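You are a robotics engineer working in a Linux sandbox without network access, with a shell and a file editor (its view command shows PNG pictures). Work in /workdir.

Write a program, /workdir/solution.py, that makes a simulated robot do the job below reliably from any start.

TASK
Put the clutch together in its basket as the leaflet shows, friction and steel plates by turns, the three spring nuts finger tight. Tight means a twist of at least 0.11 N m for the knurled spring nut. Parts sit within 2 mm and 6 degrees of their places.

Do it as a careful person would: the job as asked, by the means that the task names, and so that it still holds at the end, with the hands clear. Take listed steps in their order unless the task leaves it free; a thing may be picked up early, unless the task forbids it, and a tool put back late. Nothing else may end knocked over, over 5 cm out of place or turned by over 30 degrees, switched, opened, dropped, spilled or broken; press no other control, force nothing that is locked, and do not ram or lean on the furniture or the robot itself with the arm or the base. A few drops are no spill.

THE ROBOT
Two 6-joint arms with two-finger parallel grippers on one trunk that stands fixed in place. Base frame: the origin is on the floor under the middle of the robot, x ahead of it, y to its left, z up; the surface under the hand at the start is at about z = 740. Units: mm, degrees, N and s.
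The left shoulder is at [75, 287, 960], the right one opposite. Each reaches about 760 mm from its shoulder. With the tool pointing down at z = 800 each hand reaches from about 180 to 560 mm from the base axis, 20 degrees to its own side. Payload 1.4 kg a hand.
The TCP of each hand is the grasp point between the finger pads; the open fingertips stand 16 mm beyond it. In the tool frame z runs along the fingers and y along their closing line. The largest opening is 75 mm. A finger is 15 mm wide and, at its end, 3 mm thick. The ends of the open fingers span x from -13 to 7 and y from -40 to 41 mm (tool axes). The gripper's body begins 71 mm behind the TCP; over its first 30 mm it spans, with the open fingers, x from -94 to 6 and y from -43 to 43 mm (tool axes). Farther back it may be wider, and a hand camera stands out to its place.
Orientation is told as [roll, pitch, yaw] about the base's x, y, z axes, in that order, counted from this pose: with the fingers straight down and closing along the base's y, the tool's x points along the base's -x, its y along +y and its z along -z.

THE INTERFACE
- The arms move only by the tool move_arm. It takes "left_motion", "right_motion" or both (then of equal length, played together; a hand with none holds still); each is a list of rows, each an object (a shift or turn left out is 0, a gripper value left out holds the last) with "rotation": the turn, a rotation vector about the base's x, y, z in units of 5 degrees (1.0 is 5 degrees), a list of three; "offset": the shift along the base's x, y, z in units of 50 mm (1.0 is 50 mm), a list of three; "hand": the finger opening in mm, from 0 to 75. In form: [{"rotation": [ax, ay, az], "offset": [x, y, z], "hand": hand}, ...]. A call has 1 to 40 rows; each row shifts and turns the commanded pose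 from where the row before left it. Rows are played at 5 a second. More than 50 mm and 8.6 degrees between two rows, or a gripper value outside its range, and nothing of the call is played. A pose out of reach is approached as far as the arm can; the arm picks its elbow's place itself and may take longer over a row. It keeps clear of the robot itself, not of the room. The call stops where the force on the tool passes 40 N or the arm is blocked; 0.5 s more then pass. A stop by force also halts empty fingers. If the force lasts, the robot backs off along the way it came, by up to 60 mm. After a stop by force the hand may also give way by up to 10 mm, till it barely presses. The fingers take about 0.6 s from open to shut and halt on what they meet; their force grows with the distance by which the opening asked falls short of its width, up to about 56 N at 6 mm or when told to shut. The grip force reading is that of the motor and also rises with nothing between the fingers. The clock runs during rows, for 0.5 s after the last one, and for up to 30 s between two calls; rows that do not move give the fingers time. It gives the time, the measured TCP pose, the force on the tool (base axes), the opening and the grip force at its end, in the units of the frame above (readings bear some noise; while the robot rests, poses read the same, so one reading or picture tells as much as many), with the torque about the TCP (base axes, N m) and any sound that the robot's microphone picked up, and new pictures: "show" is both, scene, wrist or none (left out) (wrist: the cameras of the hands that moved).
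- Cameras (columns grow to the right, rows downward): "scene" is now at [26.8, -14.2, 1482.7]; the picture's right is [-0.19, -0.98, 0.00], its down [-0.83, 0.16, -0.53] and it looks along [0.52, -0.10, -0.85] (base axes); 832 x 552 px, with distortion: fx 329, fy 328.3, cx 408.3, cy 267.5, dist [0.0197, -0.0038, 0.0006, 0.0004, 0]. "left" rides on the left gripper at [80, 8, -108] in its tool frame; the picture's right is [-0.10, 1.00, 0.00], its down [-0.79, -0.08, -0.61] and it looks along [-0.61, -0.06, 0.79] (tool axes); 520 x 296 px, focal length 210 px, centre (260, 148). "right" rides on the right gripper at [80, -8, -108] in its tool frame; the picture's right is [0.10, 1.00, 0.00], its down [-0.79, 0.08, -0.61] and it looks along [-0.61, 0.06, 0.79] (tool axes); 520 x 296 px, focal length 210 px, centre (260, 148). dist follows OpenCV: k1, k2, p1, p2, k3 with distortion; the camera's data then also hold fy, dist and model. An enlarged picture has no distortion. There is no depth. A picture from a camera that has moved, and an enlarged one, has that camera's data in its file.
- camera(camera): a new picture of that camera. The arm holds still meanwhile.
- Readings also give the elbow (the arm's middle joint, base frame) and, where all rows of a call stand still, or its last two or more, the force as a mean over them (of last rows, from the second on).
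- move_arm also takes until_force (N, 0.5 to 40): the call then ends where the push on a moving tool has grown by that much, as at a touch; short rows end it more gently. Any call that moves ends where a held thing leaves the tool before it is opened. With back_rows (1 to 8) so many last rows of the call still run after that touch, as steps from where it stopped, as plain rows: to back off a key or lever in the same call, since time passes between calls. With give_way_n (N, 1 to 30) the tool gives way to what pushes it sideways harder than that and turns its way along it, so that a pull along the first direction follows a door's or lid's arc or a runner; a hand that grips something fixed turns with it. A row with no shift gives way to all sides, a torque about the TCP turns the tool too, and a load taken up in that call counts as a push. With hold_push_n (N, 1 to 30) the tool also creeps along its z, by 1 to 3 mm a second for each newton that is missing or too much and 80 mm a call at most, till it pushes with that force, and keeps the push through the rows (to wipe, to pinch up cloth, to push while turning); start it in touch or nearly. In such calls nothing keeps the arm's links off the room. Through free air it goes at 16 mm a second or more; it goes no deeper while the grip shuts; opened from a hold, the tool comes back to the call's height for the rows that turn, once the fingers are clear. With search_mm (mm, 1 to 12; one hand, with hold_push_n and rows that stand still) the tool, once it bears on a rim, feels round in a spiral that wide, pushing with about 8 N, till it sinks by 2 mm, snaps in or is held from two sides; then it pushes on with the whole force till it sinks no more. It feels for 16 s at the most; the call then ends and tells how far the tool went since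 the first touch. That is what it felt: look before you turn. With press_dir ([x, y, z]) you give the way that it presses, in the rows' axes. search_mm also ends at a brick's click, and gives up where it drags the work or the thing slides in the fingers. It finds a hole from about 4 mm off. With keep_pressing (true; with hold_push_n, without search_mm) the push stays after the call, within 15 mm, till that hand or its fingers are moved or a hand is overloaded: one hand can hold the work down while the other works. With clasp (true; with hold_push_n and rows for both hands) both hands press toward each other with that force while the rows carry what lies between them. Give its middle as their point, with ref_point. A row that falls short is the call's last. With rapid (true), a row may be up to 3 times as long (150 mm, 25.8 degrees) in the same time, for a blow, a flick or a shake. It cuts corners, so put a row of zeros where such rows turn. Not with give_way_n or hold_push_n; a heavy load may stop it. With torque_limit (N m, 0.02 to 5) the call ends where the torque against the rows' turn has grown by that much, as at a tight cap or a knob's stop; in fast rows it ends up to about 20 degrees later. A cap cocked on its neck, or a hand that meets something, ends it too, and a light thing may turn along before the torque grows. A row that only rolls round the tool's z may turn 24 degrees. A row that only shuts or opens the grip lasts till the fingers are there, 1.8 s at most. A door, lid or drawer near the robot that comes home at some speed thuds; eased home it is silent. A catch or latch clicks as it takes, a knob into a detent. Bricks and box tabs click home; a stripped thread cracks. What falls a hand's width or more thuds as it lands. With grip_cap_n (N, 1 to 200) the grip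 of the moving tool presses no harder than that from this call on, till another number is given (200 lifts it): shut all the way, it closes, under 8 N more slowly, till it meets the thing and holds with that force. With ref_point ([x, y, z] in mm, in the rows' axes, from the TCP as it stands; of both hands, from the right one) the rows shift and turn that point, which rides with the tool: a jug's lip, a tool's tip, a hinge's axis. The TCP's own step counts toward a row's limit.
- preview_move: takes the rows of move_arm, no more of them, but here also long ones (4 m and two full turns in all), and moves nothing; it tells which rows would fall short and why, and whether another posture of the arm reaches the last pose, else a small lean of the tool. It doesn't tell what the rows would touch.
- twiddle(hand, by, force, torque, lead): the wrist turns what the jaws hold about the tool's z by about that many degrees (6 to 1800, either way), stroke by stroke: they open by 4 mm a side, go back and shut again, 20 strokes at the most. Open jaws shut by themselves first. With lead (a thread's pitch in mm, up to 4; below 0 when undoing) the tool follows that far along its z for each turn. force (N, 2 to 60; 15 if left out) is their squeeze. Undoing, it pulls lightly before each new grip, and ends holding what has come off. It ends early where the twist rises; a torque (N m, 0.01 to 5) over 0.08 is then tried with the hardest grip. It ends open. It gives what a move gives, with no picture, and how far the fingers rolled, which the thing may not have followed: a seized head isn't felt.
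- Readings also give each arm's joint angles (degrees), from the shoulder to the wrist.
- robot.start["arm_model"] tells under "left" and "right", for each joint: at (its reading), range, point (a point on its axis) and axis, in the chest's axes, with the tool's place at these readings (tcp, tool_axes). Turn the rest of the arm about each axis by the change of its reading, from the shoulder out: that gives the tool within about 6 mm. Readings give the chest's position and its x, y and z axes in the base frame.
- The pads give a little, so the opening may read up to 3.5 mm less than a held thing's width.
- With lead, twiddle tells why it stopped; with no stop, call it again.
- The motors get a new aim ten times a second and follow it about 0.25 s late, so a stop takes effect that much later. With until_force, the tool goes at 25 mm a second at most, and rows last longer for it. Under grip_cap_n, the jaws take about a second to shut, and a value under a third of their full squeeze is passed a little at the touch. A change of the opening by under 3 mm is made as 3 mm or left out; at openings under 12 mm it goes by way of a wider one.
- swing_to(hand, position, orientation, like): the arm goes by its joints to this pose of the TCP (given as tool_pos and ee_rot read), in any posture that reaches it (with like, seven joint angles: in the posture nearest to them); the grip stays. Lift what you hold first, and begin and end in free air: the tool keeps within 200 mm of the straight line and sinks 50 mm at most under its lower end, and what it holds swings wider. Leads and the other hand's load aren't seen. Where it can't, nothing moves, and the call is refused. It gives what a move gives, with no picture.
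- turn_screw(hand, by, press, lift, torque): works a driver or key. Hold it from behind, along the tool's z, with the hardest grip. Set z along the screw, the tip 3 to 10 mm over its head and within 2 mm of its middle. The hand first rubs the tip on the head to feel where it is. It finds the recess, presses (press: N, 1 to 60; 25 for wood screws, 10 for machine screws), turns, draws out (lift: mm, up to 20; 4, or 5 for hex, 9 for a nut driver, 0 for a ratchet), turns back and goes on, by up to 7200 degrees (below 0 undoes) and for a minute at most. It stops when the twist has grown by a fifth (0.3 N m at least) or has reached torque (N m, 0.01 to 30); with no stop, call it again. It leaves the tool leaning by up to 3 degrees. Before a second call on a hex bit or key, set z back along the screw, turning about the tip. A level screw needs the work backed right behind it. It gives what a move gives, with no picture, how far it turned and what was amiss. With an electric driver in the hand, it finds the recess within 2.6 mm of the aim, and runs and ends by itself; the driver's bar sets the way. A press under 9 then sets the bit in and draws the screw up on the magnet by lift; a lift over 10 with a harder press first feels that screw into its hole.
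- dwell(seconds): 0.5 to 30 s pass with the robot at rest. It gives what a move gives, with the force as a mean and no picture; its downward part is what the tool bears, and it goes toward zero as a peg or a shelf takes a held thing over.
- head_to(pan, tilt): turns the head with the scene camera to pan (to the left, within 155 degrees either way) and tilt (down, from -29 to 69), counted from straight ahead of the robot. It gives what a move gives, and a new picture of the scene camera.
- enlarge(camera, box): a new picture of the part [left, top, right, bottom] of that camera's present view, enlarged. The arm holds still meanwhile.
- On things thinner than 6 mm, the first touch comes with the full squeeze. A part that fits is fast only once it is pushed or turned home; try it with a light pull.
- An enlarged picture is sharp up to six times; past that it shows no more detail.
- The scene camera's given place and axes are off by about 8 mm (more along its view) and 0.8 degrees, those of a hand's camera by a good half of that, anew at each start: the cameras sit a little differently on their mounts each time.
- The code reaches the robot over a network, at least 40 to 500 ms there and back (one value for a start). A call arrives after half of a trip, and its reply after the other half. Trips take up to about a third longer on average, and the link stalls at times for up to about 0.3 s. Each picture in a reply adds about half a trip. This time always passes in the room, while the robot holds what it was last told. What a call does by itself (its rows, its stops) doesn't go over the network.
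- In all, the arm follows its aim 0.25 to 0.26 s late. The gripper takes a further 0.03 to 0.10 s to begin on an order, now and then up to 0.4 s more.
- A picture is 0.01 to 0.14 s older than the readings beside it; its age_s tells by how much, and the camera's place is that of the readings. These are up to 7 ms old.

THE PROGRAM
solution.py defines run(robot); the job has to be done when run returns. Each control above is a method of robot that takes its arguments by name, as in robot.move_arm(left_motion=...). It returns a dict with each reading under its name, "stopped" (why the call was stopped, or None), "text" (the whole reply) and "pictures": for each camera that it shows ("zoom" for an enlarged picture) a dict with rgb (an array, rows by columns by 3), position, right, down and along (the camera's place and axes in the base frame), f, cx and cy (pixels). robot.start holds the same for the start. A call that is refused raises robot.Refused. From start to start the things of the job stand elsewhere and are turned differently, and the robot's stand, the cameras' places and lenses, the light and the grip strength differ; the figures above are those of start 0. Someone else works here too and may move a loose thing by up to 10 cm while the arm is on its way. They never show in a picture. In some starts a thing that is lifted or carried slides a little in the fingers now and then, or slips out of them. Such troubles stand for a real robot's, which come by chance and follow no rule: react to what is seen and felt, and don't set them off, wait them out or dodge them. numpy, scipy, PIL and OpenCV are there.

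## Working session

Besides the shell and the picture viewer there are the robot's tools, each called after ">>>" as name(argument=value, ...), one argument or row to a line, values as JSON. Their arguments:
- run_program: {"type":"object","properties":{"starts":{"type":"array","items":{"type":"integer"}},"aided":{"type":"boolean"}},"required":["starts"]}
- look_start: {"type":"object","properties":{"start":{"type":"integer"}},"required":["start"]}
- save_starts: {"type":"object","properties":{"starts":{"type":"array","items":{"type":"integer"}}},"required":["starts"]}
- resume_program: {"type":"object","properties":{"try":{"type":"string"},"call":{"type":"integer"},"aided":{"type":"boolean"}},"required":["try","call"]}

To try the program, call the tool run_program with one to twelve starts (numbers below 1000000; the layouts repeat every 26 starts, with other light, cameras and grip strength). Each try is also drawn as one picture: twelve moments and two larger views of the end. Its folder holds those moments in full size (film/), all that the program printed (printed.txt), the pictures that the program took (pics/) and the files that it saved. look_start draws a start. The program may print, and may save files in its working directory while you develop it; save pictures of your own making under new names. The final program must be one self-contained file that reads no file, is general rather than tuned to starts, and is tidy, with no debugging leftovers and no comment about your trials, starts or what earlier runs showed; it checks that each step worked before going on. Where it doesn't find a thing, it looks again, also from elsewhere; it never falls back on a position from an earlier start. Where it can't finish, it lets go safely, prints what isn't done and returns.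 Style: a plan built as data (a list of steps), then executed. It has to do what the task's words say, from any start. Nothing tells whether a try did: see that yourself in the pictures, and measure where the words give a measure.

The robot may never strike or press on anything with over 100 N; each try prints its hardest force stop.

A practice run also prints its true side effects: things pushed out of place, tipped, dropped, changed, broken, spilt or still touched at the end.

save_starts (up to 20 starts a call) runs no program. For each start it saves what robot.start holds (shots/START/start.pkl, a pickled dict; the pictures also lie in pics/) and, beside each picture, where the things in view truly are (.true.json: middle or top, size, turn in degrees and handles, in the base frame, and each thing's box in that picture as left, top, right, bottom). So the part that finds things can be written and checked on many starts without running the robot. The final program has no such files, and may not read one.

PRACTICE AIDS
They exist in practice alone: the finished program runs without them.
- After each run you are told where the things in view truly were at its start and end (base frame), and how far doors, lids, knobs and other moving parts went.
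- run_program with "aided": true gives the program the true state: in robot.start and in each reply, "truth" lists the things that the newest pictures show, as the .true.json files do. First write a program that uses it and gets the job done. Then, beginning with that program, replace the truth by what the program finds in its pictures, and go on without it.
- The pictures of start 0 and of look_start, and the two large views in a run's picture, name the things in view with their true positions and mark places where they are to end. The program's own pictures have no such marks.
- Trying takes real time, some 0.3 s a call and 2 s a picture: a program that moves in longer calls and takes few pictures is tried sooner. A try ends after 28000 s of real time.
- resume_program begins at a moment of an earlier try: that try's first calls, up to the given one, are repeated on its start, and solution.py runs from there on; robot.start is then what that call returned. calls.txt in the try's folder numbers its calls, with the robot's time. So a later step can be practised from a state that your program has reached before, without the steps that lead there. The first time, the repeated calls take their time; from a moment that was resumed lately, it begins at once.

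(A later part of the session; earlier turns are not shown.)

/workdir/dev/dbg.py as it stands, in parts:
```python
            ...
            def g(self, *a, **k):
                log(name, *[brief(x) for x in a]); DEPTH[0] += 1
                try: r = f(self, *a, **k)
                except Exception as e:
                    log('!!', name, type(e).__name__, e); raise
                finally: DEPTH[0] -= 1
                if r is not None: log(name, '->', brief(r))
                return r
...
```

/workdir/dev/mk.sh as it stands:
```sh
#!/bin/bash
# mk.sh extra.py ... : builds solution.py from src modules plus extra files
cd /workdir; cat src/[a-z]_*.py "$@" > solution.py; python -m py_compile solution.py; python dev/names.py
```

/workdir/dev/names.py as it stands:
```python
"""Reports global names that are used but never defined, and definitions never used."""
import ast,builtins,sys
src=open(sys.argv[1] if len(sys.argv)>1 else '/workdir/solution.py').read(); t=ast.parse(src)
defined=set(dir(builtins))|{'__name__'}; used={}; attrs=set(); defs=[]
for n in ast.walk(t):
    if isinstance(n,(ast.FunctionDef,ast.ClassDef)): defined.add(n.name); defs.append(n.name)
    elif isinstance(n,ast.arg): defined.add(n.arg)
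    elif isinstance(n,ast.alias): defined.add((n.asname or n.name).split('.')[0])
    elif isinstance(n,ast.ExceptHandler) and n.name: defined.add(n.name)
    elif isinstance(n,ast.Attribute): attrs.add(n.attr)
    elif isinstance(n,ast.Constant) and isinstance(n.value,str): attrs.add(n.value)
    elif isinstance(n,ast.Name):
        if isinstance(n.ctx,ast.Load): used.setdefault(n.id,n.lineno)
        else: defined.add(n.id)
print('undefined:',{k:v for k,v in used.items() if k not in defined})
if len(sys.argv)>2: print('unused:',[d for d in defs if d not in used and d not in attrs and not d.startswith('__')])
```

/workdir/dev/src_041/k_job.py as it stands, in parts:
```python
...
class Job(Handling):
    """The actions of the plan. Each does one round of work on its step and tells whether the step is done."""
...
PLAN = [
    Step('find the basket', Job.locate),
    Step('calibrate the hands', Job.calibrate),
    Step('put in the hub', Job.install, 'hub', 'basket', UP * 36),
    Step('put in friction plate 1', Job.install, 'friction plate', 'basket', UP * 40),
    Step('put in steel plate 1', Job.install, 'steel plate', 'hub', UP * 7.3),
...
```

>>> run_program(
  starts=[13,39,65,91,117,143,169,195],
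)

```text
start 13: the program ran to its end; ended at 118 s after 72 calls; force stops 0; side effects: none; picture: runs/044_start13/film.png
truly, at the start (base frame, mm): clutch hub middle [717.0, 50.0, 774.0], turned -102.0 degrees; friction plate middle [630.0, 205.0, 760.0], turned -90.0 degrees; steel clutch plate middle [630.0, -255.0, 759.0], turned -90.0 degrees; friction plate middle [465.0, 205.0, 760.0], turned -90.0 degrees; steel clutch plate middle [630.0, -405.0, 759.0], turned -90.0 degrees; friction plate middle [465.0, 55.0, 760.0], turned -90.0 degrees; pressure plate middle [403.0, -418.0, 759.0], turned 71.0 degrees; clutch spring middle [495.0, -140.0, 759.0], turned 55.0 degrees; clutch spring middle [529.0, -244.0, 759.0], turned -94.0 degrees; clutch spring middle [496.0, -303.0, 759.0], turned 25.0 degrees; knurled spring nut middle [445.0, -148.0, 755.0], turned -84.0 degrees; knurled spring nut middle [403.0, -199.0, 755.0], turned 17.0 degrees; knurled spring nut middle [433.0, -319.0, 755.0], turned 147.0 degrees; clutch parts board middle [545.0, -100.0, 749.0], turned -90.0 degrees; clutch basket middle [615.0, -100.0, 778.0], turned -90.0 degrees
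truly, at the end (base frame, mm): clutch hub middle [615.0, -100.0, 811.0], turned -92.0 degrees; friction plate middle [630.0, 205.0, 760.0], turned -90.0 degrees; steel clutch plate middle [630.0, -255.0, 759.0], turned -90.0 degrees; friction plate middle [465.0, 205.0, 760.0], turned -90.0 degrees; steel clutch plate middle [630.0, -405.0, 759.0], turned -90.0 degrees; friction plate middle [465.0, 55.0, 760.0], turned -90.0 degrees; pressure plate middle [403.0, -418.0, 759.0], turned 71.0 degrees; clutch spring middle [495.0, -140.0, 759.0], turned 55.0 degrees; clutch spring middle [529.0, -244.0, 759.0], turned -94.0 degrees; clutch spring middle [496.0, -303.0, 759.0], turned 25.0 degrees; knurled spring nut middle [445.0, -148.0, 755.0], turned -84.0 degrees; knurled spring nut middle [403.0, -199.0, 755.0], turned 17.0 degrees; knurled spring nut middle [433.0, -319.0, 755.0], turned 147.0 degrees; clutch basket middle [615.0, -100.0, 778.0], turned -90.0 degrees; clutch parts board middle [545.0, -100.0, 749.0], turned -90.0 degrees; leaflet middle [872.0, -311.0, 873.0], turned -87.0 degrees
Done: find the basket
Done: calibrate the hands
Done: put in the hub

start 39: the program ran to its end; ended at 128 s after 84 calls; force stops 0; side effects: none; picture: runs/044_start39/film.png
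truly, at the start (base frame, mm): clutch hub middle [717.0, 50.0, 774.0], turned -102.0 degrees; friction plate middle [630.0, 205.0, 760.0], turned -90.0 degrees; steel clutch plate middle [630.0, -255.0, 759.0], turned -90.0 degrees; friction plate middle [465.0, 205.0, 760.0], turned -90.0 degrees; steel clutch plate middle [630.0, -405.0, 759.0], turned -90.0 degrees; friction plate middle [465.0, 55.0, 760.0], turned -90.0 degrees; pressure plate middle [403.0, -418.0, 759.0], turned 71.0 degrees; clutch spring middle [495.0, -140.0, 759.0], turned 55.0 degrees; clutch spring middle [529.0, -244.0, 759.0], turned -94.0 degrees; clutch spring middle [496.0, -303.0, 759.0], turned 25.0 degrees; knurled spring nut middle [445.0, -148.0, 755.0], turned -84.0 degrees; knurled spring nut middle [403.0, -199.0, 755.0], turned 17.0 degrees; knurled spring nut middle [433.0, -319.0, 755.0], turned 147.0 degrees; clutch parts board middle [545.0, -100.0, 749.0], turned -90.0 degrees; clutch basket middle [615.0, -100.0, 778.0], turned -90.0 degrees
truly, at the end (base frame, mm): clutch hub middle [614.0, -100.0, 811.0], turned -91.0 degrees; friction plate middle [630.0, 205.0, 760.0], turned -90.0 degrees; steel clutch plate middle [630.0, -255.0, 759.0], turned -90.0 degrees; friction plate middle [465.0, 205.0, 760.0], turned -90.0 degrees; steel clutch plate middle [630.0, -405.0, 759.0], turned -90.0 degrees; friction plate middle [465.0, 55.0, 760.0], turned -90.0 degrees; pressure plate middle [403.0, -418.0, 759.0], turned 71.0 degrees; clutch spring middle [495.0, -140.0, 759.0], turned 55.0 degrees; clutch spring middle [529.0, -244.0, 759.0], turned -94.0 degrees; clutch spring middle [496.0, -303.0, 759.0], turned 25.0 degrees; knurled spring nut middle [445.0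, -148.0, 755.0], turned -84.0 degrees; knurled spring nut middle [403.0, -199.0, 755.0], turned 17.0 degrees; knurled spring nut middle [433.0, -319.0, 755.0], turned 147.0 degrees; clutch basket middle [615.0, -100.0, 778.0], turned -90.0 degrees; clutch parts board middle [545.0, -100.0, 749.0], turned -90.0 degrees; leaflet middle [872.0, -311.0, 873.0], turned -87.0 degrees
Done: find the basket
Done: calibrate the hands
Done: put in the hub

start 65: the program ran to its end; ended at 149 s after 94 calls; force stops 0; side effects: none; picture: runs/044_start65/film.png
truly, at the start (base frame, mm): clutch hub middle [717.0, 50.0, 774.0], turned -102.0 degrees; friction plate middle [630.0, 205.0, 760.0], turned -90.0 degrees; steel clutch plate middle [630.0, -255.0, 759.0], turned -90.0 degrees; friction plate middle [465.0, 205.0, 760.0], turned -90.0 degrees; steel clutch plate middle [630.0, -405.0, 759.0], turned -90.0 degrees; friction plate middle [465.0, 55.0, 760.0], turned -90.0 degrees; pressure plate middle [403.0, -418.0, 759.0], turned 71.0 degrees; clutch spring middle [495.0, -140.0, 759.0], turned 55.0 degrees; clutch spring middle [529.0, -244.0, 759.0], turned -94.0 degrees; clutch spring middle [496.0, -303.0, 759.0], turned 25.0 degrees; knurled spring nut middle [445.0, -148.0, 755.0], turned -84.0 degrees; knurled spring nut middle [403.0, -199.0, 755.0], turned 17.0 degrees; knurled spring nut middle [433.0, -319.0, 755.0], turned 147.0 degrees; clutch parts board middle [545.0, -100.0, 749.0], turned -90.0 degrees; clutch basket middle [615.0, -100.0, 778.0], turned -90.0 degrees
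truly, at the end (base frame, mm): clutch hub middle [615.0, -100.0, 811.0], turned -90.0 degrees; friction plate middle [630.0, 205.0, 760.0], turned -90.0 degrees; steel clutch plate middle [630.0, -255.0, 759.0], turned -90.0 degrees; friction plate middle [465.0, 205.0, 760.0], turned -90.0 degrees; steel clutch plate middle [630.0, -405.0, 759.0], turned -90.0 degrees; friction plate middle [465.0, 55.0, 760.0], turned -90.0 degrees; pressure plate middle [403.0, -418.0, 759.0], turned 71.0 degrees; clutch spring middle [495.0, -140.0, 759.0], turned 55.0 degrees; clutch spring middle [529.0, -244.0, 759.0], turned -94.0 degrees; clutch spring middle [496.0, -303.0, 759.0], turned 25.0 degrees; knurled spring nut middle [445.0, -148.0, 755.0], turned -84.0 degrees; knurled spring nut middle [403.0, -199.0, 755.0], turned 17.0 degrees; knurled spring nut middle [433.0, -319.0, 755.0], turned 147.0 degrees; clutch basket middle [615.0, -100.0, 778.0], turned -90.0 degrees; clutch parts board middle [545.0, -100.0, 749.0], turned -90.0 degrees; leaflet middle [872.0, -311.0, 873.0], turned -87.0 degrees
Done: find the basket
Done: calibrate the hands
Done: put in the hub

start 91: the program ran to its end; ended at 119 s after 92 calls; force stops 0; side effects: none; picture: runs/044_start91/film.png
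truly, at the start (base frame, mm): clutch hub middle [717.0, 50.0, 774.0], turned -102.0 degrees; friction plate middle [630.0, 205.0, 760.0], turned -90.0 degrees; steel clutch plate middle [630.0, -255.0, 759.0], turned -90.0 degrees; friction plate middle [465.0, 205.0, 760.0], turned -90.0 degrees; steel clutch plate middle [630.0, -405.0, 759.0], turned -90.0 degrees; friction plate middle [465.0, 55.0, 760.0], turned -90.0 degrees; pressure plate middle [403.0, -418.0, 759.0], turned 71.0 degrees; clutch spring middle [495.0, -140.0, 759.0], turned 55.0 degrees; clutch spring middle [529.0, -244.0, 759.0], turned -94.0 degrees; clutch spring middle [496.0, -303.0, 759.0], turned 25.0 degrees; knurled spring nut middle [445.0, -148.0, 755.0], turned -84.0 degrees; knurled spring nut middle [403.0, -199.0, 755.0], turned 17.0 degrees; knurled spring nut middle [433.0, -319.0, 755.0], turned 147.0 degrees; clutch parts board middle [545.0, -100.0, 749.0], turned -90.0 degrees; clutch basket middle [615.0, -100.0, 778.0], turned -90.0 degrees
truly, at the end (base frame, mm): clutch hub middle [615.0, -101.0, 811.0], turned -90.0 degrees; friction plate middle [630.0, 205.0, 760.0], turned -90.0 degrees; steel clutch plate middle [630.0, -255.0, 759.0], turned -90.0 degrees; friction plate middle [465.0, 205.0, 760.0], turned -90.0 degrees; steel clutch plate middle [630.0, -405.0, 759.0], turned -90.0 degrees; friction plate middle [465.0, 55.0, 760.0], turned -90.0 degrees; pressure plate middle [403.0, -418.0, 759.0], turned 71.0 degrees; clutch spring middle [495.0, -140.0, 759.0], turned 55.0 degrees; clutch spring middle [529.0, -244.0, 759.0], turned -94.0 degrees; clutch spring middle [496.0, -303.0, 759.0], turned 25.0 degrees; knurled spring nut middle [445.0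, -148.0, 755.0], turned -84.0 degrees; knurled spring nut middle [403.0, -199.0, 755.0], turned 17.0 degrees; knurled spring nut middle [433.0, -319.0, 755.0], turned 147.0 degrees; clutch basket middle [615.0, -100.0, 778.0], turned -90.0 degrees; clutch parts board middle [545.0, -100.0, 749.0], turned -90.0 degrees; leaflet middle [872.0, -311.0, 873.0], turned -87.0 degrees
Done: find the basket
Done: calibrate the hands
Done: put in the hub

start 117: the program ran to its end; ended at 114 s after 81 calls; force stops 0; side effects: none; picture: runs/044_start117/film.png
truly, at the start (base frame, mm): clutch hub middle [717.0, 50.0, 774.0], turned -102.0 degrees; friction plate middle [630.0, 205.0, 760.0], turned -90.0 degrees; steel clutch plate middle [630.0, -255.0, 759.0], turned -90.0 degrees; friction plate middle [465.0, 205.0, 760.0], turned -90.0 degrees; steel clutch plate middle [630.0, -405.0, 759.0], turned -90.0 degrees; friction plate middle [465.0, 55.0, 760.0], turned -90.0 degrees; pressure plate middle [403.0, -418.0, 759.0], turned 71.0 degrees; clutch spring middle [495.0, -140.0, 759.0], turned 55.0 degrees; clutch spring middle [529.0, -244.0, 759.0], turned -94.0 degrees; clutch spring middle [496.0, -303.0, 759.0], turned 25.0 degrees; knurled spring nut middle [445.0, -148.0, 755.0], turned -84.0 degrees; knurled spring nut middle [403.0, -199.0, 755.0], turned 17.0 degrees; knurled spring nut middle [433.0, -319.0, 755.0], turned 147.0 degrees; clutch parts board middle [545.0, -100.0, 749.0], turned -90.0 degrees; clutch basket middle [615.0, -100.0, 778.0], turned -90.0 degrees
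truly, at the end (base frame, mm): clutch hub middle [615.0, -100.0, 811.0], turned -91.0 degrees; friction plate middle [630.0, 205.0, 760.0], turned -90.0 degrees; steel clutch plate middle [630.0, -255.0, 759.0], turned -90.0 degrees; friction plate middle [465.0, 205.0, 760.0], turned -90.0 degrees; steel clutch plate middle [630.0, -405.0, 759.0], turned -90.0 degrees; friction plate middle [465.0, 55.0, 760.0], turned -90.0 degrees; pressure plate middle [403.0, -418.0, 759.0], turned 71.0 degrees; clutch spring middle [495.0, -140.0, 759.0], turned 55.0 degrees; clutch spring middle [529.0, -244.0, 759.0], turned -94.0 degrees; clutch spring middle [496.0, -303.0, 759.0], turned 25.0 degrees; knurled spring nut middle [445.0, -148.0, 755.0], turned -84.0 degrees; knurled spring nut middle [403.0, -199.0, 755.0], turned 17.0 degrees; knurled spring nut middle [433.0, -319.0, 755.0], turned 147.0 degrees; clutch basket middle [615.0, -100.0, 778.0], turned -90.0 degrees; clutch parts board middle [545.0, -100.0, 749.0], turned -90.0 degrees; leaflet middle [872.0, -311.0, 873.0], turned -87.0 degrees
Done: find the basket
Done: calibrate the hands
Done: put in the hub

start 143: the program ran to its end; ended at 145 s after 81 calls; force stops 0; side effects: none; picture: runs/044_start143/film.png
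truly, at the start (base frame, mm): clutch hub middle [717.0, 50.0, 774.0], turned -102.0 degrees; friction plate middle [630.0, 205.0, 760.0], turned -90.0 degrees; steel clutch plate middle [630.0, -255.0, 759.0], turned -90.0 degrees; friction plate middle [465.0, 205.0, 760.0], turned -90.0 degrees; steel clutch plate middle [630.0, -405.0, 759.0], turned -90.0 degrees; friction plate middle [465.0, 55.0, 760.0], turned -90.0 degrees; pressure plate middle [403.0, -418.0, 759.0], turned 71.0 degrees; clutch spring middle [495.0, -140.0, 759.0], turned 55.0 degrees; clutch spring middle [529.0, -244.0, 759.0], turned -94.0 degrees; clutch spring middle [496.0, -303.0, 759.0], turned 25.0 degrees; knurled spring nut middle [445.0, -148.0, 755.0], turned -84.0 degrees; knurled spring nut middle [403.0, -199.0, 755.0], turned 17.0 degrees; knurled spring nut middle [433.0, -319.0, 755.0], turned 147.0 degrees; clutch parts board middle [545.0, -100.0, 749.0], turned -90.0 degrees; clutch basket middle [615.0, -100.0, 778.0], turned -90.0 degrees
truly, at the end (base frame, mm): clutch hub middle [615.0, -100.0, 811.0], turned -90.0 degrees; friction plate middle [630.0, 205.0, 760.0], turned -90.0 degrees; steel clutch plate middle [630.0, -255.0, 759.0], turned -90.0 degrees; friction plate middle [465.0, 205.0, 760.0], turned -90.0 degrees; steel clutch plate middle [630.0, -405.0, 759.0], turned -90.0 degrees; friction plate middle [465.0, 55.0, 760.0], turned -90.0 degrees; pressure plate middle [403.0, -418.0, 759.0], turned 71.0 degrees; clutch spring middle [495.0, -140.0, 759.0], turned 55.0 degrees; clutch spring middle [529.0, -244.0, 759.0], turned -94.0 degrees; clutch spring middle [496.0, -303.0, 759.0], turned 25.0 degrees; knurled spring nut middle [445.0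, -148.0, 755.0], turned -84.0 degrees; knurled spring nut middle [403.0, -199.0, 755.0], turned 17.0 degrees; knurled spring nut middle [433.0, -319.0, 755.0], turned 147.0 degrees; clutch basket middle [615.0, -100.0, 778.0], turned -90.0 degrees; clutch parts board middle [545.0, -100.0, 749.0], turned -90.0 degrees; leaflet middle [872.0, -311.0, 873.0], turned -87.0 degrees
Done: find the basket
Done: calibrate the hands
Done: put in the hub

start 169: the program ran to its end; ended at 93 s after 71 calls; force stops 0; side effects: none; picture: runs/044_start169/film.png
truly, at the start (base frame, mm): clutch hub middle [717.0, 50.0, 774.0], turned -102.0 degrees; friction plate middle [630.0, 205.0, 760.0], turned -90.0 degrees; steel clutch plate middle [630.0, -255.0, 759.0], turned -90.0 degrees; friction plate middle [465.0, 205.0, 760.0], turned -90.0 degrees; steel clutch plate middle [630.0, -405.0, 759.0], turned -90.0 degrees; friction plate middle [465.0, 55.0, 760.0], turned -90.0 degrees; pressure plate middle [403.0, -418.0, 759.0], turned 71.0 degrees; clutch spring middle [495.0, -140.0, 759.0], turned 55.0 degrees; clutch spring middle [529.0, -244.0, 759.0], turned -94.0 degrees; clutch spring middle [496.0, -303.0, 759.0], turned 25.0 degrees; knurled spring nut middle [445.0, -148.0, 755.0], turned -84.0 degrees; knurled spring nut middle [403.0, -199.0, 755.0], turned 17.0 degrees; knurled spring nut middle [433.0, -319.0, 755.0], turned 147.0 degrees; clutch parts board middle [545.0, -100.0, 749.0], turned -90.0 degrees; clutch basket middle [615.0, -100.0, 778.0], turned -90.0 degrees
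truly, at the end (base frame, mm): clutch hub middle [615.0, -100.0, 811.0], turned -91.0 degrees; friction plate middle [630.0, 205.0, 760.0], turned -90.0 degrees; steel clutch plate middle [630.0, -255.0, 759.0], turned -90.0 degrees; friction plate middle [465.0, 205.0, 760.0], turned -90.0 degrees; steel clutch plate middle [630.0, -405.0, 759.0], turned -90.0 degrees; friction plate middle [465.0, 55.0, 760.0], turned -90.0 degrees; pressure plate middle [403.0, -418.0, 759.0], turned 71.0 degrees; clutch spring middle [495.0, -140.0, 759.0], turned 55.0 degrees; clutch spring middle [529.0, -244.0, 759.0], turned -94.0 degrees; clutch spring middle [496.0, -303.0, 759.0], turned 25.0 degrees; knurled spring nut middle [445.0, -148.0, 755.0], turned -84.0 degrees; knurled spring nut middle [403.0, -199.0, 755.0], turned 17.0 degrees; knurled spring nut middle [433.0, -319.0, 755.0], turned 147.0 degrees; clutch basket middle [615.0, -100.0, 778.0], turned -90.0 degrees; clutch parts board middle [545.0, -100.0, 749.0], turned -90.0 degrees; leaflet middle [872.0, -311.0, 873.0], turned -87.0 degrees
Done: find the basket
Done: calibrate the hands
Done: put in the hub

start 195: the program ran to its end; ended at 100 s after 74 calls; force stops 0; side effects: none; picture: runs/044_start195/film.png
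truly, at the start (base frame, mm): clutch hub middle [717.0, 50.0, 774.0], turned -102.0 degrees; friction plate middle [630.0, 205.0, 760.0], turned -90.0 degrees; steel clutch plate middle [630.0, -255.0, 759.0], turned -90.0 degrees; friction plate middle [465.0, 205.0, 760.0], turned -90.0 degrees; steel clutch plate middle [630.0, -405.0, 759.0], turned -90.0 degrees; friction plate middle [465.0, 55.0, 760.0], turned -90.0 degrees; pressure plate middle [403.0, -418.0, 759.0], turned 71.0 degrees; clutch spring middle [495.0, -140.0, 759.0], turned 55.0 degrees; clutch spring middle [529.0, -244.0, 759.0], turned -94.0 degrees; clutch spring middle [496.0, -303.0, 759.0], turned 25.0 degrees; knurled spring nut middle [445.0, -148.0, 755.0], turned -84.0 degrees; knurled spring nut middle [403.0, -199.0, 755.0], turned 17.0 degrees; knurled spring nut middle [433.0, -319.0, 755.0], turned 147.0 degrees; clutch parts board middle [545.0, -100.0, 749.0], turned -90.0 degrees; clutch basket middle [615.0, -100.0, 778.0], turned -90.0 degrees
truly, at the end (base frame, mm): clutch hub middle [614.0, -100.0, 811.0], turned -91.0 degrees; friction plate middle [630.0, 205.0, 760.0], turned -90.0 degrees; steel clutch plate middle [630.0, -255.0, 759.0], turned -90.0 degrees; friction plate middle [465.0, 205.0, 760.0], turned -90.0 degrees; steel clutch plate middle [630.0, -405.0, 759.0], turned -90.0 degrees; friction plate middle [465.0, 55.0, 760.0], turned -90.0 degrees; pressure plate middle [403.0, -418.0, 759.0], turned 71.0 degrees; clutch spring middle [495.0, -140.0, 759.0], turned 55.0 degrees; clutch spring middle [529.0, -244.0, 759.0], turned -94.0 degrees; clutch spring middle [496.0, -303.0, 759.0], turned 25.0 degrees; knurled spring nut middle [445.0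, -148.0, 755.0], turned -84.0 degrees; knurled spring nut middle [403.0, -199.0, 755.0], turned 17.0 degrees; knurled spring nut middle [433.0, -319.0, 755.0], turned 147.0 degrees; clutch basket middle [615.0, -100.0, 778.0], turned -90.0 degrees; clutch parts board middle [545.0, -100.0, 749.0], turned -90.0 degrees; leaflet middle [872.0, -311.0, 873.0], turned -87.0 degrees
Done: find the basket
Done: calibrate the hands
Done: put in the hub
```

```bash
cd /workdir; for d in runs/044_*; do echo == $d; grep -E "take Move|aligned|grip \(0|worked|LIES|SOUND|STOPPED|!!" $d/log.txt | cut -c1-150; done | head -90
cat > dev/z1.py <<'E'
del PLAN[3:]
Job.MISHAPS = 3
_g = grips_of
def grips_of(kind): return [g for g in _g(kind) if g.width < 20]
E
dev/mk.sh dev/dbg.py dev/z1.py
```

```text
== runs/044_start117
    51 c39  take Move(5.9 hub(704.9 51.2 747.2 | 106.9 lean 8.9) left tilt 66 open 60 gc 4.2)
    78 c46   aligned fingers [-0.4 -0.5 -1.6  0.6 -0.5  0.6]
    82 c50   aligned fingers [ 0.7 -1.  -0.2  0.  -0.4  0.1]
    84 c51   grip (0,) 46.8 55.1
   101 c72   aligned hub [-0.3 -0.4  1.6 -0.  -0.4 -0.1]
   108 c75   worked True [ -2.5   0.5 -12.3   0.2   1.1  -0.7] in hand [ 0.7 -0.2 -1.1  0.3  0.5 -0.1]
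   108 c75   worked True [-2.5  0.5  0.   0.2  1.1 -0.7] in hand [ 0.7 -0.2 -1.1  0.3  0.5 -0.1]
   114 c81  LIES [-0.3  0.3  0.1 -0.  -0.2 -1. ] 0.61
== runs/044_start13
    54 c39  take Move(5.8 hub(702.4 58.1 749.3 | 107.6 lean 9.1) left tilt 66 open 60 gc 4.2)
    85 c47   aligned fingers [-0.3 -0.  -0.2  0.9 -0.8  0.4]
    88 c49   aligned fingers [-0.5 -0.5 -0.  -0.   0.  -0. ]
    90 c50   grip (0,) 47.0 54.6
   103 c63   aligned hub [ 0.1  0.2  0.7 -0.6 -0.7  0.5]
   111 c66   worked True [ -1.7   0.5 -12.5  -0.    0.6  -0.4] in hand [ 0.7  0.2  0.2 -0.2  0.   0.2]
   111 c66   worked True [-1.7  0.5 -0.2 -0.   0.6 -0.4] in hand [ 0.7  0.2  0.2 -0.2  0.   0.2]
   117 c72  LIES [-0.6 -0.4  0.  -0.1 -0.2 -1.5] 0.56
== runs/044_start143
    59 c38  take Move(5.8 hub(709.0 60.9 746.9 | -12.2 lean 9.0) left tilt 66 open 60 gc 4.2)
    88 c46   aligned fingers [ 0.1 -0.3 -1.4  0.3 -0.5  0.5]
    92 c50   aligned fingers [ 1.  -0.7 -0.4  0.  -0.5  0.1]
    95 c51   grip (0,) 46.9 54.9
   111 c66   aligned hub [ 0.4  0.4  0.7  0.  -0.7  0.2]
   128 c72   worked True [-3.   0.3 -7.5 -0.5  0.3 -0.8] in hand [-0.5 -0.2 -0.6  0.3 -0.9  0. ]
   137 c75   worked True [-1.3  0.  -0.9  0.1  0.2  0. ] in hand [-0.5 -0.1 -0.7  0.3 -0.8  0.1]
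   144 c81  LIES [-0.3  0.3  0.1 -0.1 -0.2 -0.2] 0.60
== runs/044_start169
    47 c36  take Move(6.0 hub(717.4 47.6 747.8 | 107.1 lean 8.9) left tilt 66 open 60 gc 4.2)
    64 c44   aligned fingers [ 0.8  0.4 -0.1  0.6 -0.4  0.9]
    68 c49   aligned fingers [ 0.5  0.2 -1.   0.4 -0.5  0.6]
    70 c50   grip (0,) 46.9 55.2
    80 c62   aligned hub [-0.3 -0.6 -0.8 -0.  -0.3 -0.2]
    87 c65   worked True [ -1.2   0.4 -12.7   0.1  -0.2  -0. ] in hand [-1.8 -0.2  0.3  0.7 -2.8  0.3]
    87 c65   worked True [-1.2  0.4 -0.4  0.1 -0.2 -0. ] in hand [-1.8 -0.2  0.3  0.7 -2.8  0.3]
    92 c71  LIES [-0.1  0.3  0.2  0.  -0.5 -0.7] 0.58
== runs/044_start195
    48 c36  take Move(5.8 hub(705.2 54.2 750.8 | -12.4 lean 9.1) left tilt 66 open 60 gc 4.2)
    68 c46   aligned fingers [-0.5  0.3 -0.7  0.8 -0.9  1.2]
    74 c52   aligned fingers [-0.2  0.7 -0.9  0.4  0.1  0. ]
    76 c53   grip (0,) 47.0 54.4
    86 c65   aligned hub [-0.8 -0.1  0.   0.  -0.1  0.3]
    93 c68   worked True [ -2.4   0.5 -11.6   0.3   1.   -0.7] in hand [-1.  -0.3  0.1  0.4 -0.2 -0.2]
    93 c68   worked True [-2.4  0.5  0.7  0.3  1.  -0.7] in hand [-1.  -0.3  0.1  0.4 -0.2 -0.2]
    99 c74  LIES [-0.4  0.1  0.3 -0.1 -0.3 -1.1] 0.53
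== runs/044_start39
    56 c38  take Move(5.7 hub(697.5 35.5 746.8 | 106.2 lean 9.3) left tilt 66 open 60 gc 4.2)
    83 c48   aligned fingers [-0.4  0.4  1.4  0.  -0.9  0.7]
    89 c53   aligned fingers [ 0.1 -0.5  1.3  0.2 -0.   0. ]
    92 c54   grip (0,) 46.9 55.1
   112 c75   aligned hub [-0.8 -0.4  1.7  0.2 -0.1 -0.1]
   120 c78   worked True [ -2.8   0.5 -12.7   0.2   1.3  -0.7] in hand [ 1.3 -0.1  0.7  0.   0.1 -0.2]
   120 c78   worked True [-2.7  0.5 -0.4  0.2  1.3 -0.7] in hand [ 1.3 -0.1  0.7  0.   0.1 -0.2]
   127 c84  LIES [-0.3  0.3  0.2 -0.1 -0.2 -0.9] 0.56
== runs/044_start65
    57 c36  take Move(5.8 hub(710.9 30.5 751.6 | -13.5 lean 9.1) left tilt 66 open 60 gc 4.2)
    79 c46   aligned fingers [-1.3  0.2  1.2  0.6 -0.7  1. ]
    82 c48   aligned fingers [ 0.5  0.2  0.8  0.2 -0.1  0. ]
    84 c49   grip (0,) 46.8 54.6
   110 c76   aligned hub [-0.6 -0.1 -0.8 -0.3 -0.3  0. ]
   134 c85   worked True [-1.5  0.2 -5.6 -1.4 -0.5 -0.7] in hand [-0.9 -0.1  0.7 -0.1 -2.8 -0.3]
   142 c88   worked True [-1.1  0.3 -0.4  0.2  0.1  0.2] in hand [-1.  -0.1  0.7 -0.3 -2.8 -0.2]
   148 c94  LIES [-0.1 -0.1  0.3 -0.  -0.3 -0.1] 0.59
== runs/044_start91
    47 c38  take Move(5.8 hub(712.0 59.3 749.7 | 107.9 lean 8.9) left tilt 66 open 60 gc 4.2)
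    74 c48   aligned fingers [-0.4  0.   1.7  0.3 -1.3  0.5]
    78 c53   aligned fingers [-0.4  0.  -0.3  0.  -0.5  0.4]
    80 c54   grip (0,) 47.0 55.4
    98 c80   aligned hub [-0.3 -0.2  1.9  0.2 -0.2  0.4]
   105 c83   worked True [ -1.2   0.4 -11.4  -0.1  -0.5  -0.4] in hand [-1.1 -0.1  1.   0.6 -0.9  0.2]
   112 c86   worked True [ 0.2  0.  -0.4 -0.2 -0.6  0.5] in hand [-1.1 -0.1  1.   0.7 -0.8  0.2]
   119 c92  LIES [ 0.1 -0.1  0.9 -0.1 -0.4  0.3] 0.50
undefined: {}
```

>>> run_program(
  starts=[13,39,17,18,19,15],
)

```text
start 13: the program ran to its end; ended at 125 s after 78 calls; force stops 0; side effects: none; picture: runs/045_start13/film.png
truly, at the start (base frame, mm): clutch hub middle [717.0, 50.0, 774.0], turned -102.0 degrees; friction plate middle [630.0, 205.0, 760.0], turned -90.0 degrees; steel clutch plate middle [630.0, -255.0, 759.0], turned -90.0 degrees; friction plate middle [465.0, 205.0, 760.0], turned -90.0 degrees; steel clutch plate middle [630.0, -405.0, 759.0], turned -90.0 degrees; friction plate middle [465.0, 55.0, 760.0], turned -90.0 degrees; pressure plate middle [403.0, -418.0, 759.0], turned 71.0 degrees; clutch spring middle [495.0, -140.0, 759.0], turned 55.0 degrees; clutch spring middle [529.0, -244.0, 759.0], turned -94.0 degrees; clutch spring middle [496.0, -303.0, 759.0], turned 25.0 degrees; knurled spring nut middle [445.0, -148.0, 755.0], turned -84.0 degrees; knurled spring nut middle [403.0, -199.0, 755.0], turned 17.0 degrees; knurled spring nut middle [433.0, -319.0, 755.0], turned 147.0 degrees; clutch parts board middle [545.0, -100.0, 749.0], turned -90.0 degrees; clutch basket middle [615.0, -100.0, 778.0], turned -90.0 degrees
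truly, at the end (base frame, mm): clutch hub middle [615.0, -101.0, 811.0], turned -89.0 degrees; friction plate middle [630.0, 205.0, 760.0], turned -90.0 degrees; steel clutch plate middle [630.0, -255.0, 759.0], turned -90.0 degrees; friction plate middle [465.0, 205.0, 760.0], turned -90.0 degrees; steel clutch plate middle [630.0, -405.0, 759.0], turned -90.0 degrees; friction plate middle [465.0, 55.0, 760.0], turned -90.0 degrees; pressure plate middle [403.0, -418.0, 759.0], turned 71.0 degrees; clutch spring middle [495.0, -140.0, 759.0], turned 55.0 degrees; clutch spring middle [529.0, -244.0, 759.0], turned -94.0 degrees; clutch spring middle [496.0, -303.0, 759.0], turned 25.0 degrees; knurled spring nut middle [445.0, -148.0, 755.0], turned -84.0 degrees; knurled spring nut middle [403.0, -199.0, 755.0], turned 17.0 degrees; knurled spring nut middle [433.0, -319.0, 755.0], turned 147.0 degrees; clutch basket middle [615.0, -100.0, 778.0], turned -90.0 degrees; clutch parts board middle [545.0, -100.0, 749.0], turned -90.0 degrees; leaflet middle [872.0, -311.0, 873.0], turned -87.0 degrees
Done: find the basket
Done: calibrate the hands
Done: put in the hub

start 39: the program ran to its end; ended at 122 s after 76 calls; force stops 0; side effects: none; picture: runs/045_start39/film.png
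truly, at the start (base frame, mm): clutch hub middle [717.0, 50.0, 774.0], turned -102.0 degrees; friction plate middle [630.0, 205.0, 760.0], turned -90.0 degrees; steel clutch plate middle [630.0, -255.0, 759.0], turned -90.0 degrees; friction plate middle [465.0, 205.0, 760.0], turned -90.0 degrees; steel clutch plate middle [630.0, -405.0, 759.0], turned -90.0 degrees; friction plate middle [465.0, 55.0, 760.0], turned -90.0 degrees; pressure plate middle [403.0, -418.0, 759.0], turned 71.0 degrees; clutch spring middle [495.0, -140.0, 759.0], turned 55.0 degrees; clutch spring middle [529.0, -244.0, 759.0], turned -94.0 degrees; clutch spring middle [496.0, -303.0, 759.0], turned 25.0 degrees; knurled spring nut middle [445.0, -148.0, 755.0], turned -84.0 degrees; knurled spring nut middle [403.0, -199.0, 755.0], turned 17.0 degrees; knurled spring nut middle [433.0, -319.0, 755.0], turned 147.0 degrees; clutch parts board middle [545.0, -100.0, 749.0], turned -90.0 degrees; clutch basket middle [615.0, -100.0, 778.0], turned -90.0 degrees
truly, at the end (base frame, mm): clutch hub middle [615.0, -100.0, 811.0], turned -90.0 degrees; friction plate middle [630.0, 205.0, 760.0], turned -90.0 degrees; steel clutch plate middle [630.0, -255.0, 759.0], turned -90.0 degrees; friction plate middle [465.0, 205.0, 760.0], turned -90.0 degrees; steel clutch plate middle [630.0, -405.0, 759.0], turned -90.0 degrees; friction plate middle [465.0, 55.0, 760.0], turned -90.0 degrees; pressure plate middle [403.0, -418.0, 759.0], turned 71.0 degrees; clutch spring middle [495.0, -140.0, 759.0], turned 55.0 degrees; clutch spring middle [529.0, -244.0, 759.0], turned -94.0 degrees; clutch spring middle [496.0, -303.0, 759.0], turned 25.0 degrees; knurled spring nut middle [445.0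, -148.0, 755.0], turned -84.0 degrees; knurled spring nut middle [403.0, -199.0, 755.0], turned 17.0 degrees; knurled spring nut middle [433.0, -319.0, 755.0], turned 147.0 degrees; clutch basket middle [615.0, -100.0, 778.0], turned -90.0 degrees; clutch parts board middle [545.0, -100.0, 749.0], turned -90.0 degrees; leaflet middle [872.0, -311.0, 873.0], turned -87.0 degrees
Done: find the basket
Done: calibrate the hands
Done: put in the hub

start 17: the program ran to its end; ended at 110 s after 75 calls; force stops 0; side effects: none; picture: runs/045_start17/film.png
truly, at the start (base frame, mm): clutch hub middle [694.0, 272.0, 775.0], turned 170.0 degrees; friction plate middle [630.0, 405.0, 760.0], turned -90.0 degrees; steel clutch plate middle [630.0, -55.0, 759.0], turned -90.0 degrees; friction plate middle [465.0, 405.0, 760.0], turned -90.0 degrees; steel clutch plate middle [630.0, -205.0, 759.0], turned -90.0 degrees; friction plate middle [465.0, 255.0, 760.0], turned -90.0 degrees; pressure plate middle [460.0, -175.0, 759.0], turned 83.0 degrees; clutch spring middle [499.0, 64.0, 759.0], turned 38.0 degrees; clutch spring middle [500.0, -40.0, 759.0], turned -90.0 degrees; clutch spring middle [436.0, -66.0, 759.0], turned -72.0 degrees; knurled spring nut middle [368.0, 73.0, 746.0], turned 155.0 degrees; knurled spring nut middle [395.0, -19.0, 755.0], turned 178.0 degrees; knurled spring nut middle [381.0, -79.0, 755.0], turned -119.0 degrees; clutch parts board middle [545.0, 100.0, 749.0], turned -90.0 degrees; clutch basket middle [615.0, 100.0, 778.0], turned -90.0 degrees
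truly, at the end (base frame, mm): clutch hub middle [615.0, 99.0, 811.0], turned 150.0 degrees; friction plate middle [630.0, 405.0, 760.0], turned -90.0 degrees; steel clutch plate middle [630.0, -55.0, 759.0], turned -90.0 degrees; friction plate middle [465.0, 405.0, 760.0], turned -90.0 degrees; steel clutch plate middle [630.0, -205.0, 759.0], turned -90.0 degrees; friction plate middle [465.0, 255.0, 760.0], turned -90.0 degrees; pressure plate middle [460.0, -175.0, 759.0], turned 83.0 degrees; clutch spring middle [499.0, 64.0, 759.0], turned 38.0 degrees; clutch spring middle [500.0, -40.0, 759.0], turned -90.0 degrees; clutch spring middle [436.0, -66.0, 759.0], turned -72.0 degrees; knurled spring nut middle [368.0, 73.0, 746.0], turned 155.0 degrees; knurled spring nut middle [395.0, -19.0, 755.0], turned 178.0 degrees; knurled spring nut middle [381.0, -79.0, 755.0], turned -119.0 degrees; clutch basket middle [615.0, 100.0, 778.0], turned -90.0 degrees; clutch parts board middle [545.0, 100.0, 749.0], turned -90.0 degrees; leaflet middle [834.0, -121.0, 873.0], turned -91.0 degrees
Done: find the basket
Done: calibrate the hands
Done: put in the hub

start 18: the program ran to its end; ended at 130 s after 75 calls; force stops 0; side effects: none; picture: runs/045_start18/film.png
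truly, at the start (base frame, mm): clutch hub middle [659.0, 108.0, 775.0], turned -154.0 degrees; friction plate middle [680.0, 255.0, 760.0], turned -90.0 degrees; steel clutch plate middle [680.0, -205.0, 759.0], turned -90.0 degrees; friction plate middle [515.0, 255.0, 760.0], turned -90.0 degrees; steel clutch plate middle [680.0, -355.0, 759.0], turned -90.0 degrees; friction plate middle [515.0, 105.0, 760.0], turned -90.0 degrees; pressure plate middle [496.0, -400.0, 759.0], turned 66.0 degrees; clutch spring middle [530.0, -78.0, 759.0], turned 52.0 degrees; clutch spring middle [521.0, -137.0, 759.0], turned -115.0 degrees; clutch spring middle [524.0, -253.0, 759.0], turned 134.0 degrees; knurled spring nut middle [434.0, -102.0, 755.0], turned -152.0 degrees; knurled spring nut middle [446.0, -169.0, 755.0], turned 128.0 degrees; knurled spring nut middle [490.0, -240.0, 755.0], turned -90.0 degrees; clutch parts board middle [595.0, -50.0, 749.0], turned -90.0 degrees; clutch basket middle [665.0, -50.0, 778.0], turned -90.0 degrees
truly, at the end (base frame, mm): clutch hub middle [664.0, -50.0, 811.0], turned 150.0 degrees; friction plate middle [680.0, 255.0, 760.0], turned -90.0 degrees; steel clutch plate middle [680.0, -205.0, 759.0], turned -90.0 degrees; friction plate middle [515.0, 255.0, 760.0], turned -90.0 degrees; steel clutch plate middle [680.0, -355.0, 759.0], turned -90.0 degrees; friction plate middle [515.0, 105.0, 760.0], turned -90.0 degrees; pressure plate middle [496.0, -400.0, 759.0], turned 66.0 degrees; clutch spring middle [530.0, -78.0, 759.0], turned 52.0 degrees; clutch spring middle [521.0, -137.0, 759.0], turned -115.0 degrees; clutch spring middle [524.0, -253.0, 759.0], turned 134.0 degrees; knurled spring nut middle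 [434.0, -102.0, 755.0], turned -152.0 degrees; knurled spring nut middle [446.0, -169.0, 755.0], turned 128.0 degrees; knurled spring nut middle [490.0, -240.0, 755.0], turned -90.0 degrees; clutch basket middle [665.0, -50.0, 778.0], turned -90.0 degrees; clutch parts board middle [595.0, -50.0, 749.0], turned -90.0 degrees; leaflet middle [920.0, -200.0, 873.0], turned -87.0 degrees
Done: find the basket
Done: calibrate the hands
Done: put in the hub

start 19: the program ran to its end; ended at 121 s after 75 calls; force stops 0; side effects: none; picture: runs/045_start19/film.png
truly, at the start (base frame, mm): clutch hub middle [675.0, 107.0, 773.0], turned 31.0 degrees; friction plate middle [580.0, 255.0, 760.0], turned -90.0 degrees; steel clutch plate middle [580.0, -205.0, 759.0], turned -90.0 degrees; friction plate middle [415.0, 255.0, 760.0], turned -90.0 degrees; steel clutch plate middle [580.0, -355.0, 759.0], turned -90.0 degrees; friction plate middle [415.0, 105.0, 760.0], turned -90.0 degrees; pressure plate middle [436.0, -401.0, 759.0], turned -64.0 degrees; clutch spring middle [461.0, -117.0, 759.0], turned 171.0 degrees; clutch spring middle [469.0, -163.0, 759.0], turned -179.0 degrees; clutch spring middle [408.0, -271.0, 759.0], turned 25.0 degrees; knurled spring nut middle [354.0, -116.0, 755.0], turned 103.0 degrees; knurled spring nut middle [356.0, -192.0, 755.0], turned 157.0 degrees; knurled spring nut middle [317.0, -279.0, 746.0], turned -104.0 degrees; clutch parts board middle [495.0, -50.0, 749.0], turned -90.0 degrees; clutch basket middle [565.0, -50.0, 778.0], turned -90.0 degrees
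truly, at the end (base frame, mm): clutch hub middle [564.0, -50.0, 811.0], turned 30.0 degrees; friction plate middle [580.0, 255.0, 760.0], turned -90.0 degrees; steel clutch plate middle [580.0, -205.0, 759.0], turned -90.0 degrees; friction plate middle [415.0, 255.0, 760.0], turned -90.0 degrees; steel clutch plate middle [580.0, -355.0, 759.0], turned -90.0 degrees; friction plate middle [415.0, 105.0, 760.0], turned -90.0 degrees; pressure plate middle [436.0, -401.0, 759.0], turned -64.0 degrees; clutch spring middle [461.0, -117.0, 759.0], turned 171.0 degrees; clutch spring middle [469.0, -163.0, 759.0], turned -179.0 degrees; clutch spring middle [408.0, -271.0, 759.0], turned 25.0 degrees; knurled spring nut middle [354.0, -116.0, 755.0], turned 103.0 degrees; knurled spring nut middle [356.0, -192.0, 755.0], turned 157.0 degrees; knurled spring nut middle [317.0, -279.0, 746.0], turned -104.0 degrees; clutch basket middle [565.0, -50.0, 778.0], turned -90.0 degrees; clutch parts board middle [495.0, -50.0, 749.0], turned -90.0 degrees; leaflet middle [803.0, -296.0, 873.0], turned -87.0 degrees
Done: find the basket
Done: calibrate the hands
Done: put in the hub

start 15: the program ran to its end; ended at 104 s after 75 calls; force stops 0; side effects: none; picture: runs/045_start15/film.png
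truly, at the start (base frame, mm): clutch hub middle [530.0, 105.0, 775.0], turned -90.0 degrees; friction plate middle [530.0, 255.0, 760.0], turned -90.0 degrees; steel clutch plate middle [530.0, -205.0, 759.0], turned -90.0 degrees; friction plate middle [365.0, 255.0, 760.0], turned -90.0 degrees; steel clutch plate middle [530.0, -355.0, 759.0], turned -90.0 degrees; friction plate middle [365.0, 105.0, 760.0], turned -90.0 degrees; pressure plate middle [305.0, -395.0, 759.0], turned -143.0 degrees; clutch spring middle [452.0, -175.0, 759.0], turned -64.0 degrees; clutch spring middle [444.0, -222.0, 759.0], turned -24.0 degrees; clutch spring middle [418.0, -271.0, 759.0], turned -14.0 degrees; knurled spring nut middle [376.0, -98.0, 755.0], turned -154.0 degrees; knurled spring nut middle [302.0, -219.0, 755.0], turned 53.0 degrees; knurled spring nut middle [325.0, -283.0, 755.0], turned -44.0 degrees; clutch parts board middle [445.0, -50.0, 749.0], turned -90.0 degrees; clutch basket middle [515.0, -50.0, 778.0], turned -90.0 degrees; leaflet middle [752.0, -223.0, 873.0], turned -92.0 degrees
truly, at the end (base frame, mm): clutch hub middle [515.0, -50.0, 811.0], turned -89.0 degrees; friction plate middle [530.0, 255.0, 760.0], turned -90.0 degrees; steel clutch plate middle [530.0, -205.0, 759.0], turned -90.0 degrees; friction plate middle [365.0, 255.0, 760.0], turned -90.0 degrees; steel clutch plate middle [530.0, -355.0, 759.0], turned -90.0 degrees; friction plate middle [365.0, 105.0, 760.0], turned -90.0 degrees; pressure plate middle [305.0, -395.0, 759.0], turned -143.0 degrees; clutch spring middle [452.0, -175.0, 759.0], turned -64.0 degrees; clutch spring middle [444.0, -222.0, 759.0], turned -24.0 degrees; clutch spring middle [418.0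, -271.0, 759.0], turned -14.0 degrees; knurled spring nut middle [376.0, -98.0, 755.0], turned -154.0 degrees; knurled spring nut middle [302.0, -219.0, 755.0], turned 53.0 degrees; knurled spring nut middle [325.0, -283.0, 755.0], turned -44.0 degrees; clutch basket middle [515.0, -50.0, 778.0], turned -90.0 degrees; clutch parts board middle [445.0, -50.0, 749.0], turned -90.0 degrees; leaflet middle [752.0, -223.0, 873.0], turned -92.0 degrees
Done: find the basket
Done: calibrate the hands
Done: put in the hub
```

```bash
cd /workdir && grep -h -E "take Move|grip \(0|SOUND|STOPPED|!!" runs/045_*/log.txt | cut -c1-130; dev/mk.sh dev/dbg.py; rm -rf dev/src_046; cp -r src dev/src_046
```

```text
    55 c39  take Move(8.7 hub(702.8 58.1 749.0 | 107.5 lean 9.1) left tilt 66 open 23 gc 8.2)
    88 c52   grip (0,) 8.0 54.6
    50 c36  take Move(4.1 hub(525.2 108.7 748.0 | 0.3 lean 0.1) left tilt 28 open 23 gc 4.0)
    75 c54   grip (0,) 8.0 51.1
    50 c34  take Move(4.3 hub(687.6 262.8 748.5 | 19.5 lean 0.1) left tilt 35 open 23 gc 4.2)
    75 c50   grip (0,) 8.3 53.2
    60 c37  take Move(6.7 hub(647.1 98.9 748.5 | 56.0 lean 0.0) left tilt 54 open 23 gc 6.1)
    91 c51   grip (0,) 8.3 52.4
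    57 c36  take Move(5.5 hub(652.7 111.4 746.8 | 0.4 lean 8.3) left tilt 46 open 23 gc 5.1)
    82 c49   grip (0,) 8.2 56.0
    55 c38  take Move(8.6 hub(697.6 35.5 746.7 | 106.4 lean 9.3) left tilt 66 open 23 gc 8.2)
    86 c51   grip (0,) 8.1 55.0
undefined: {}
```

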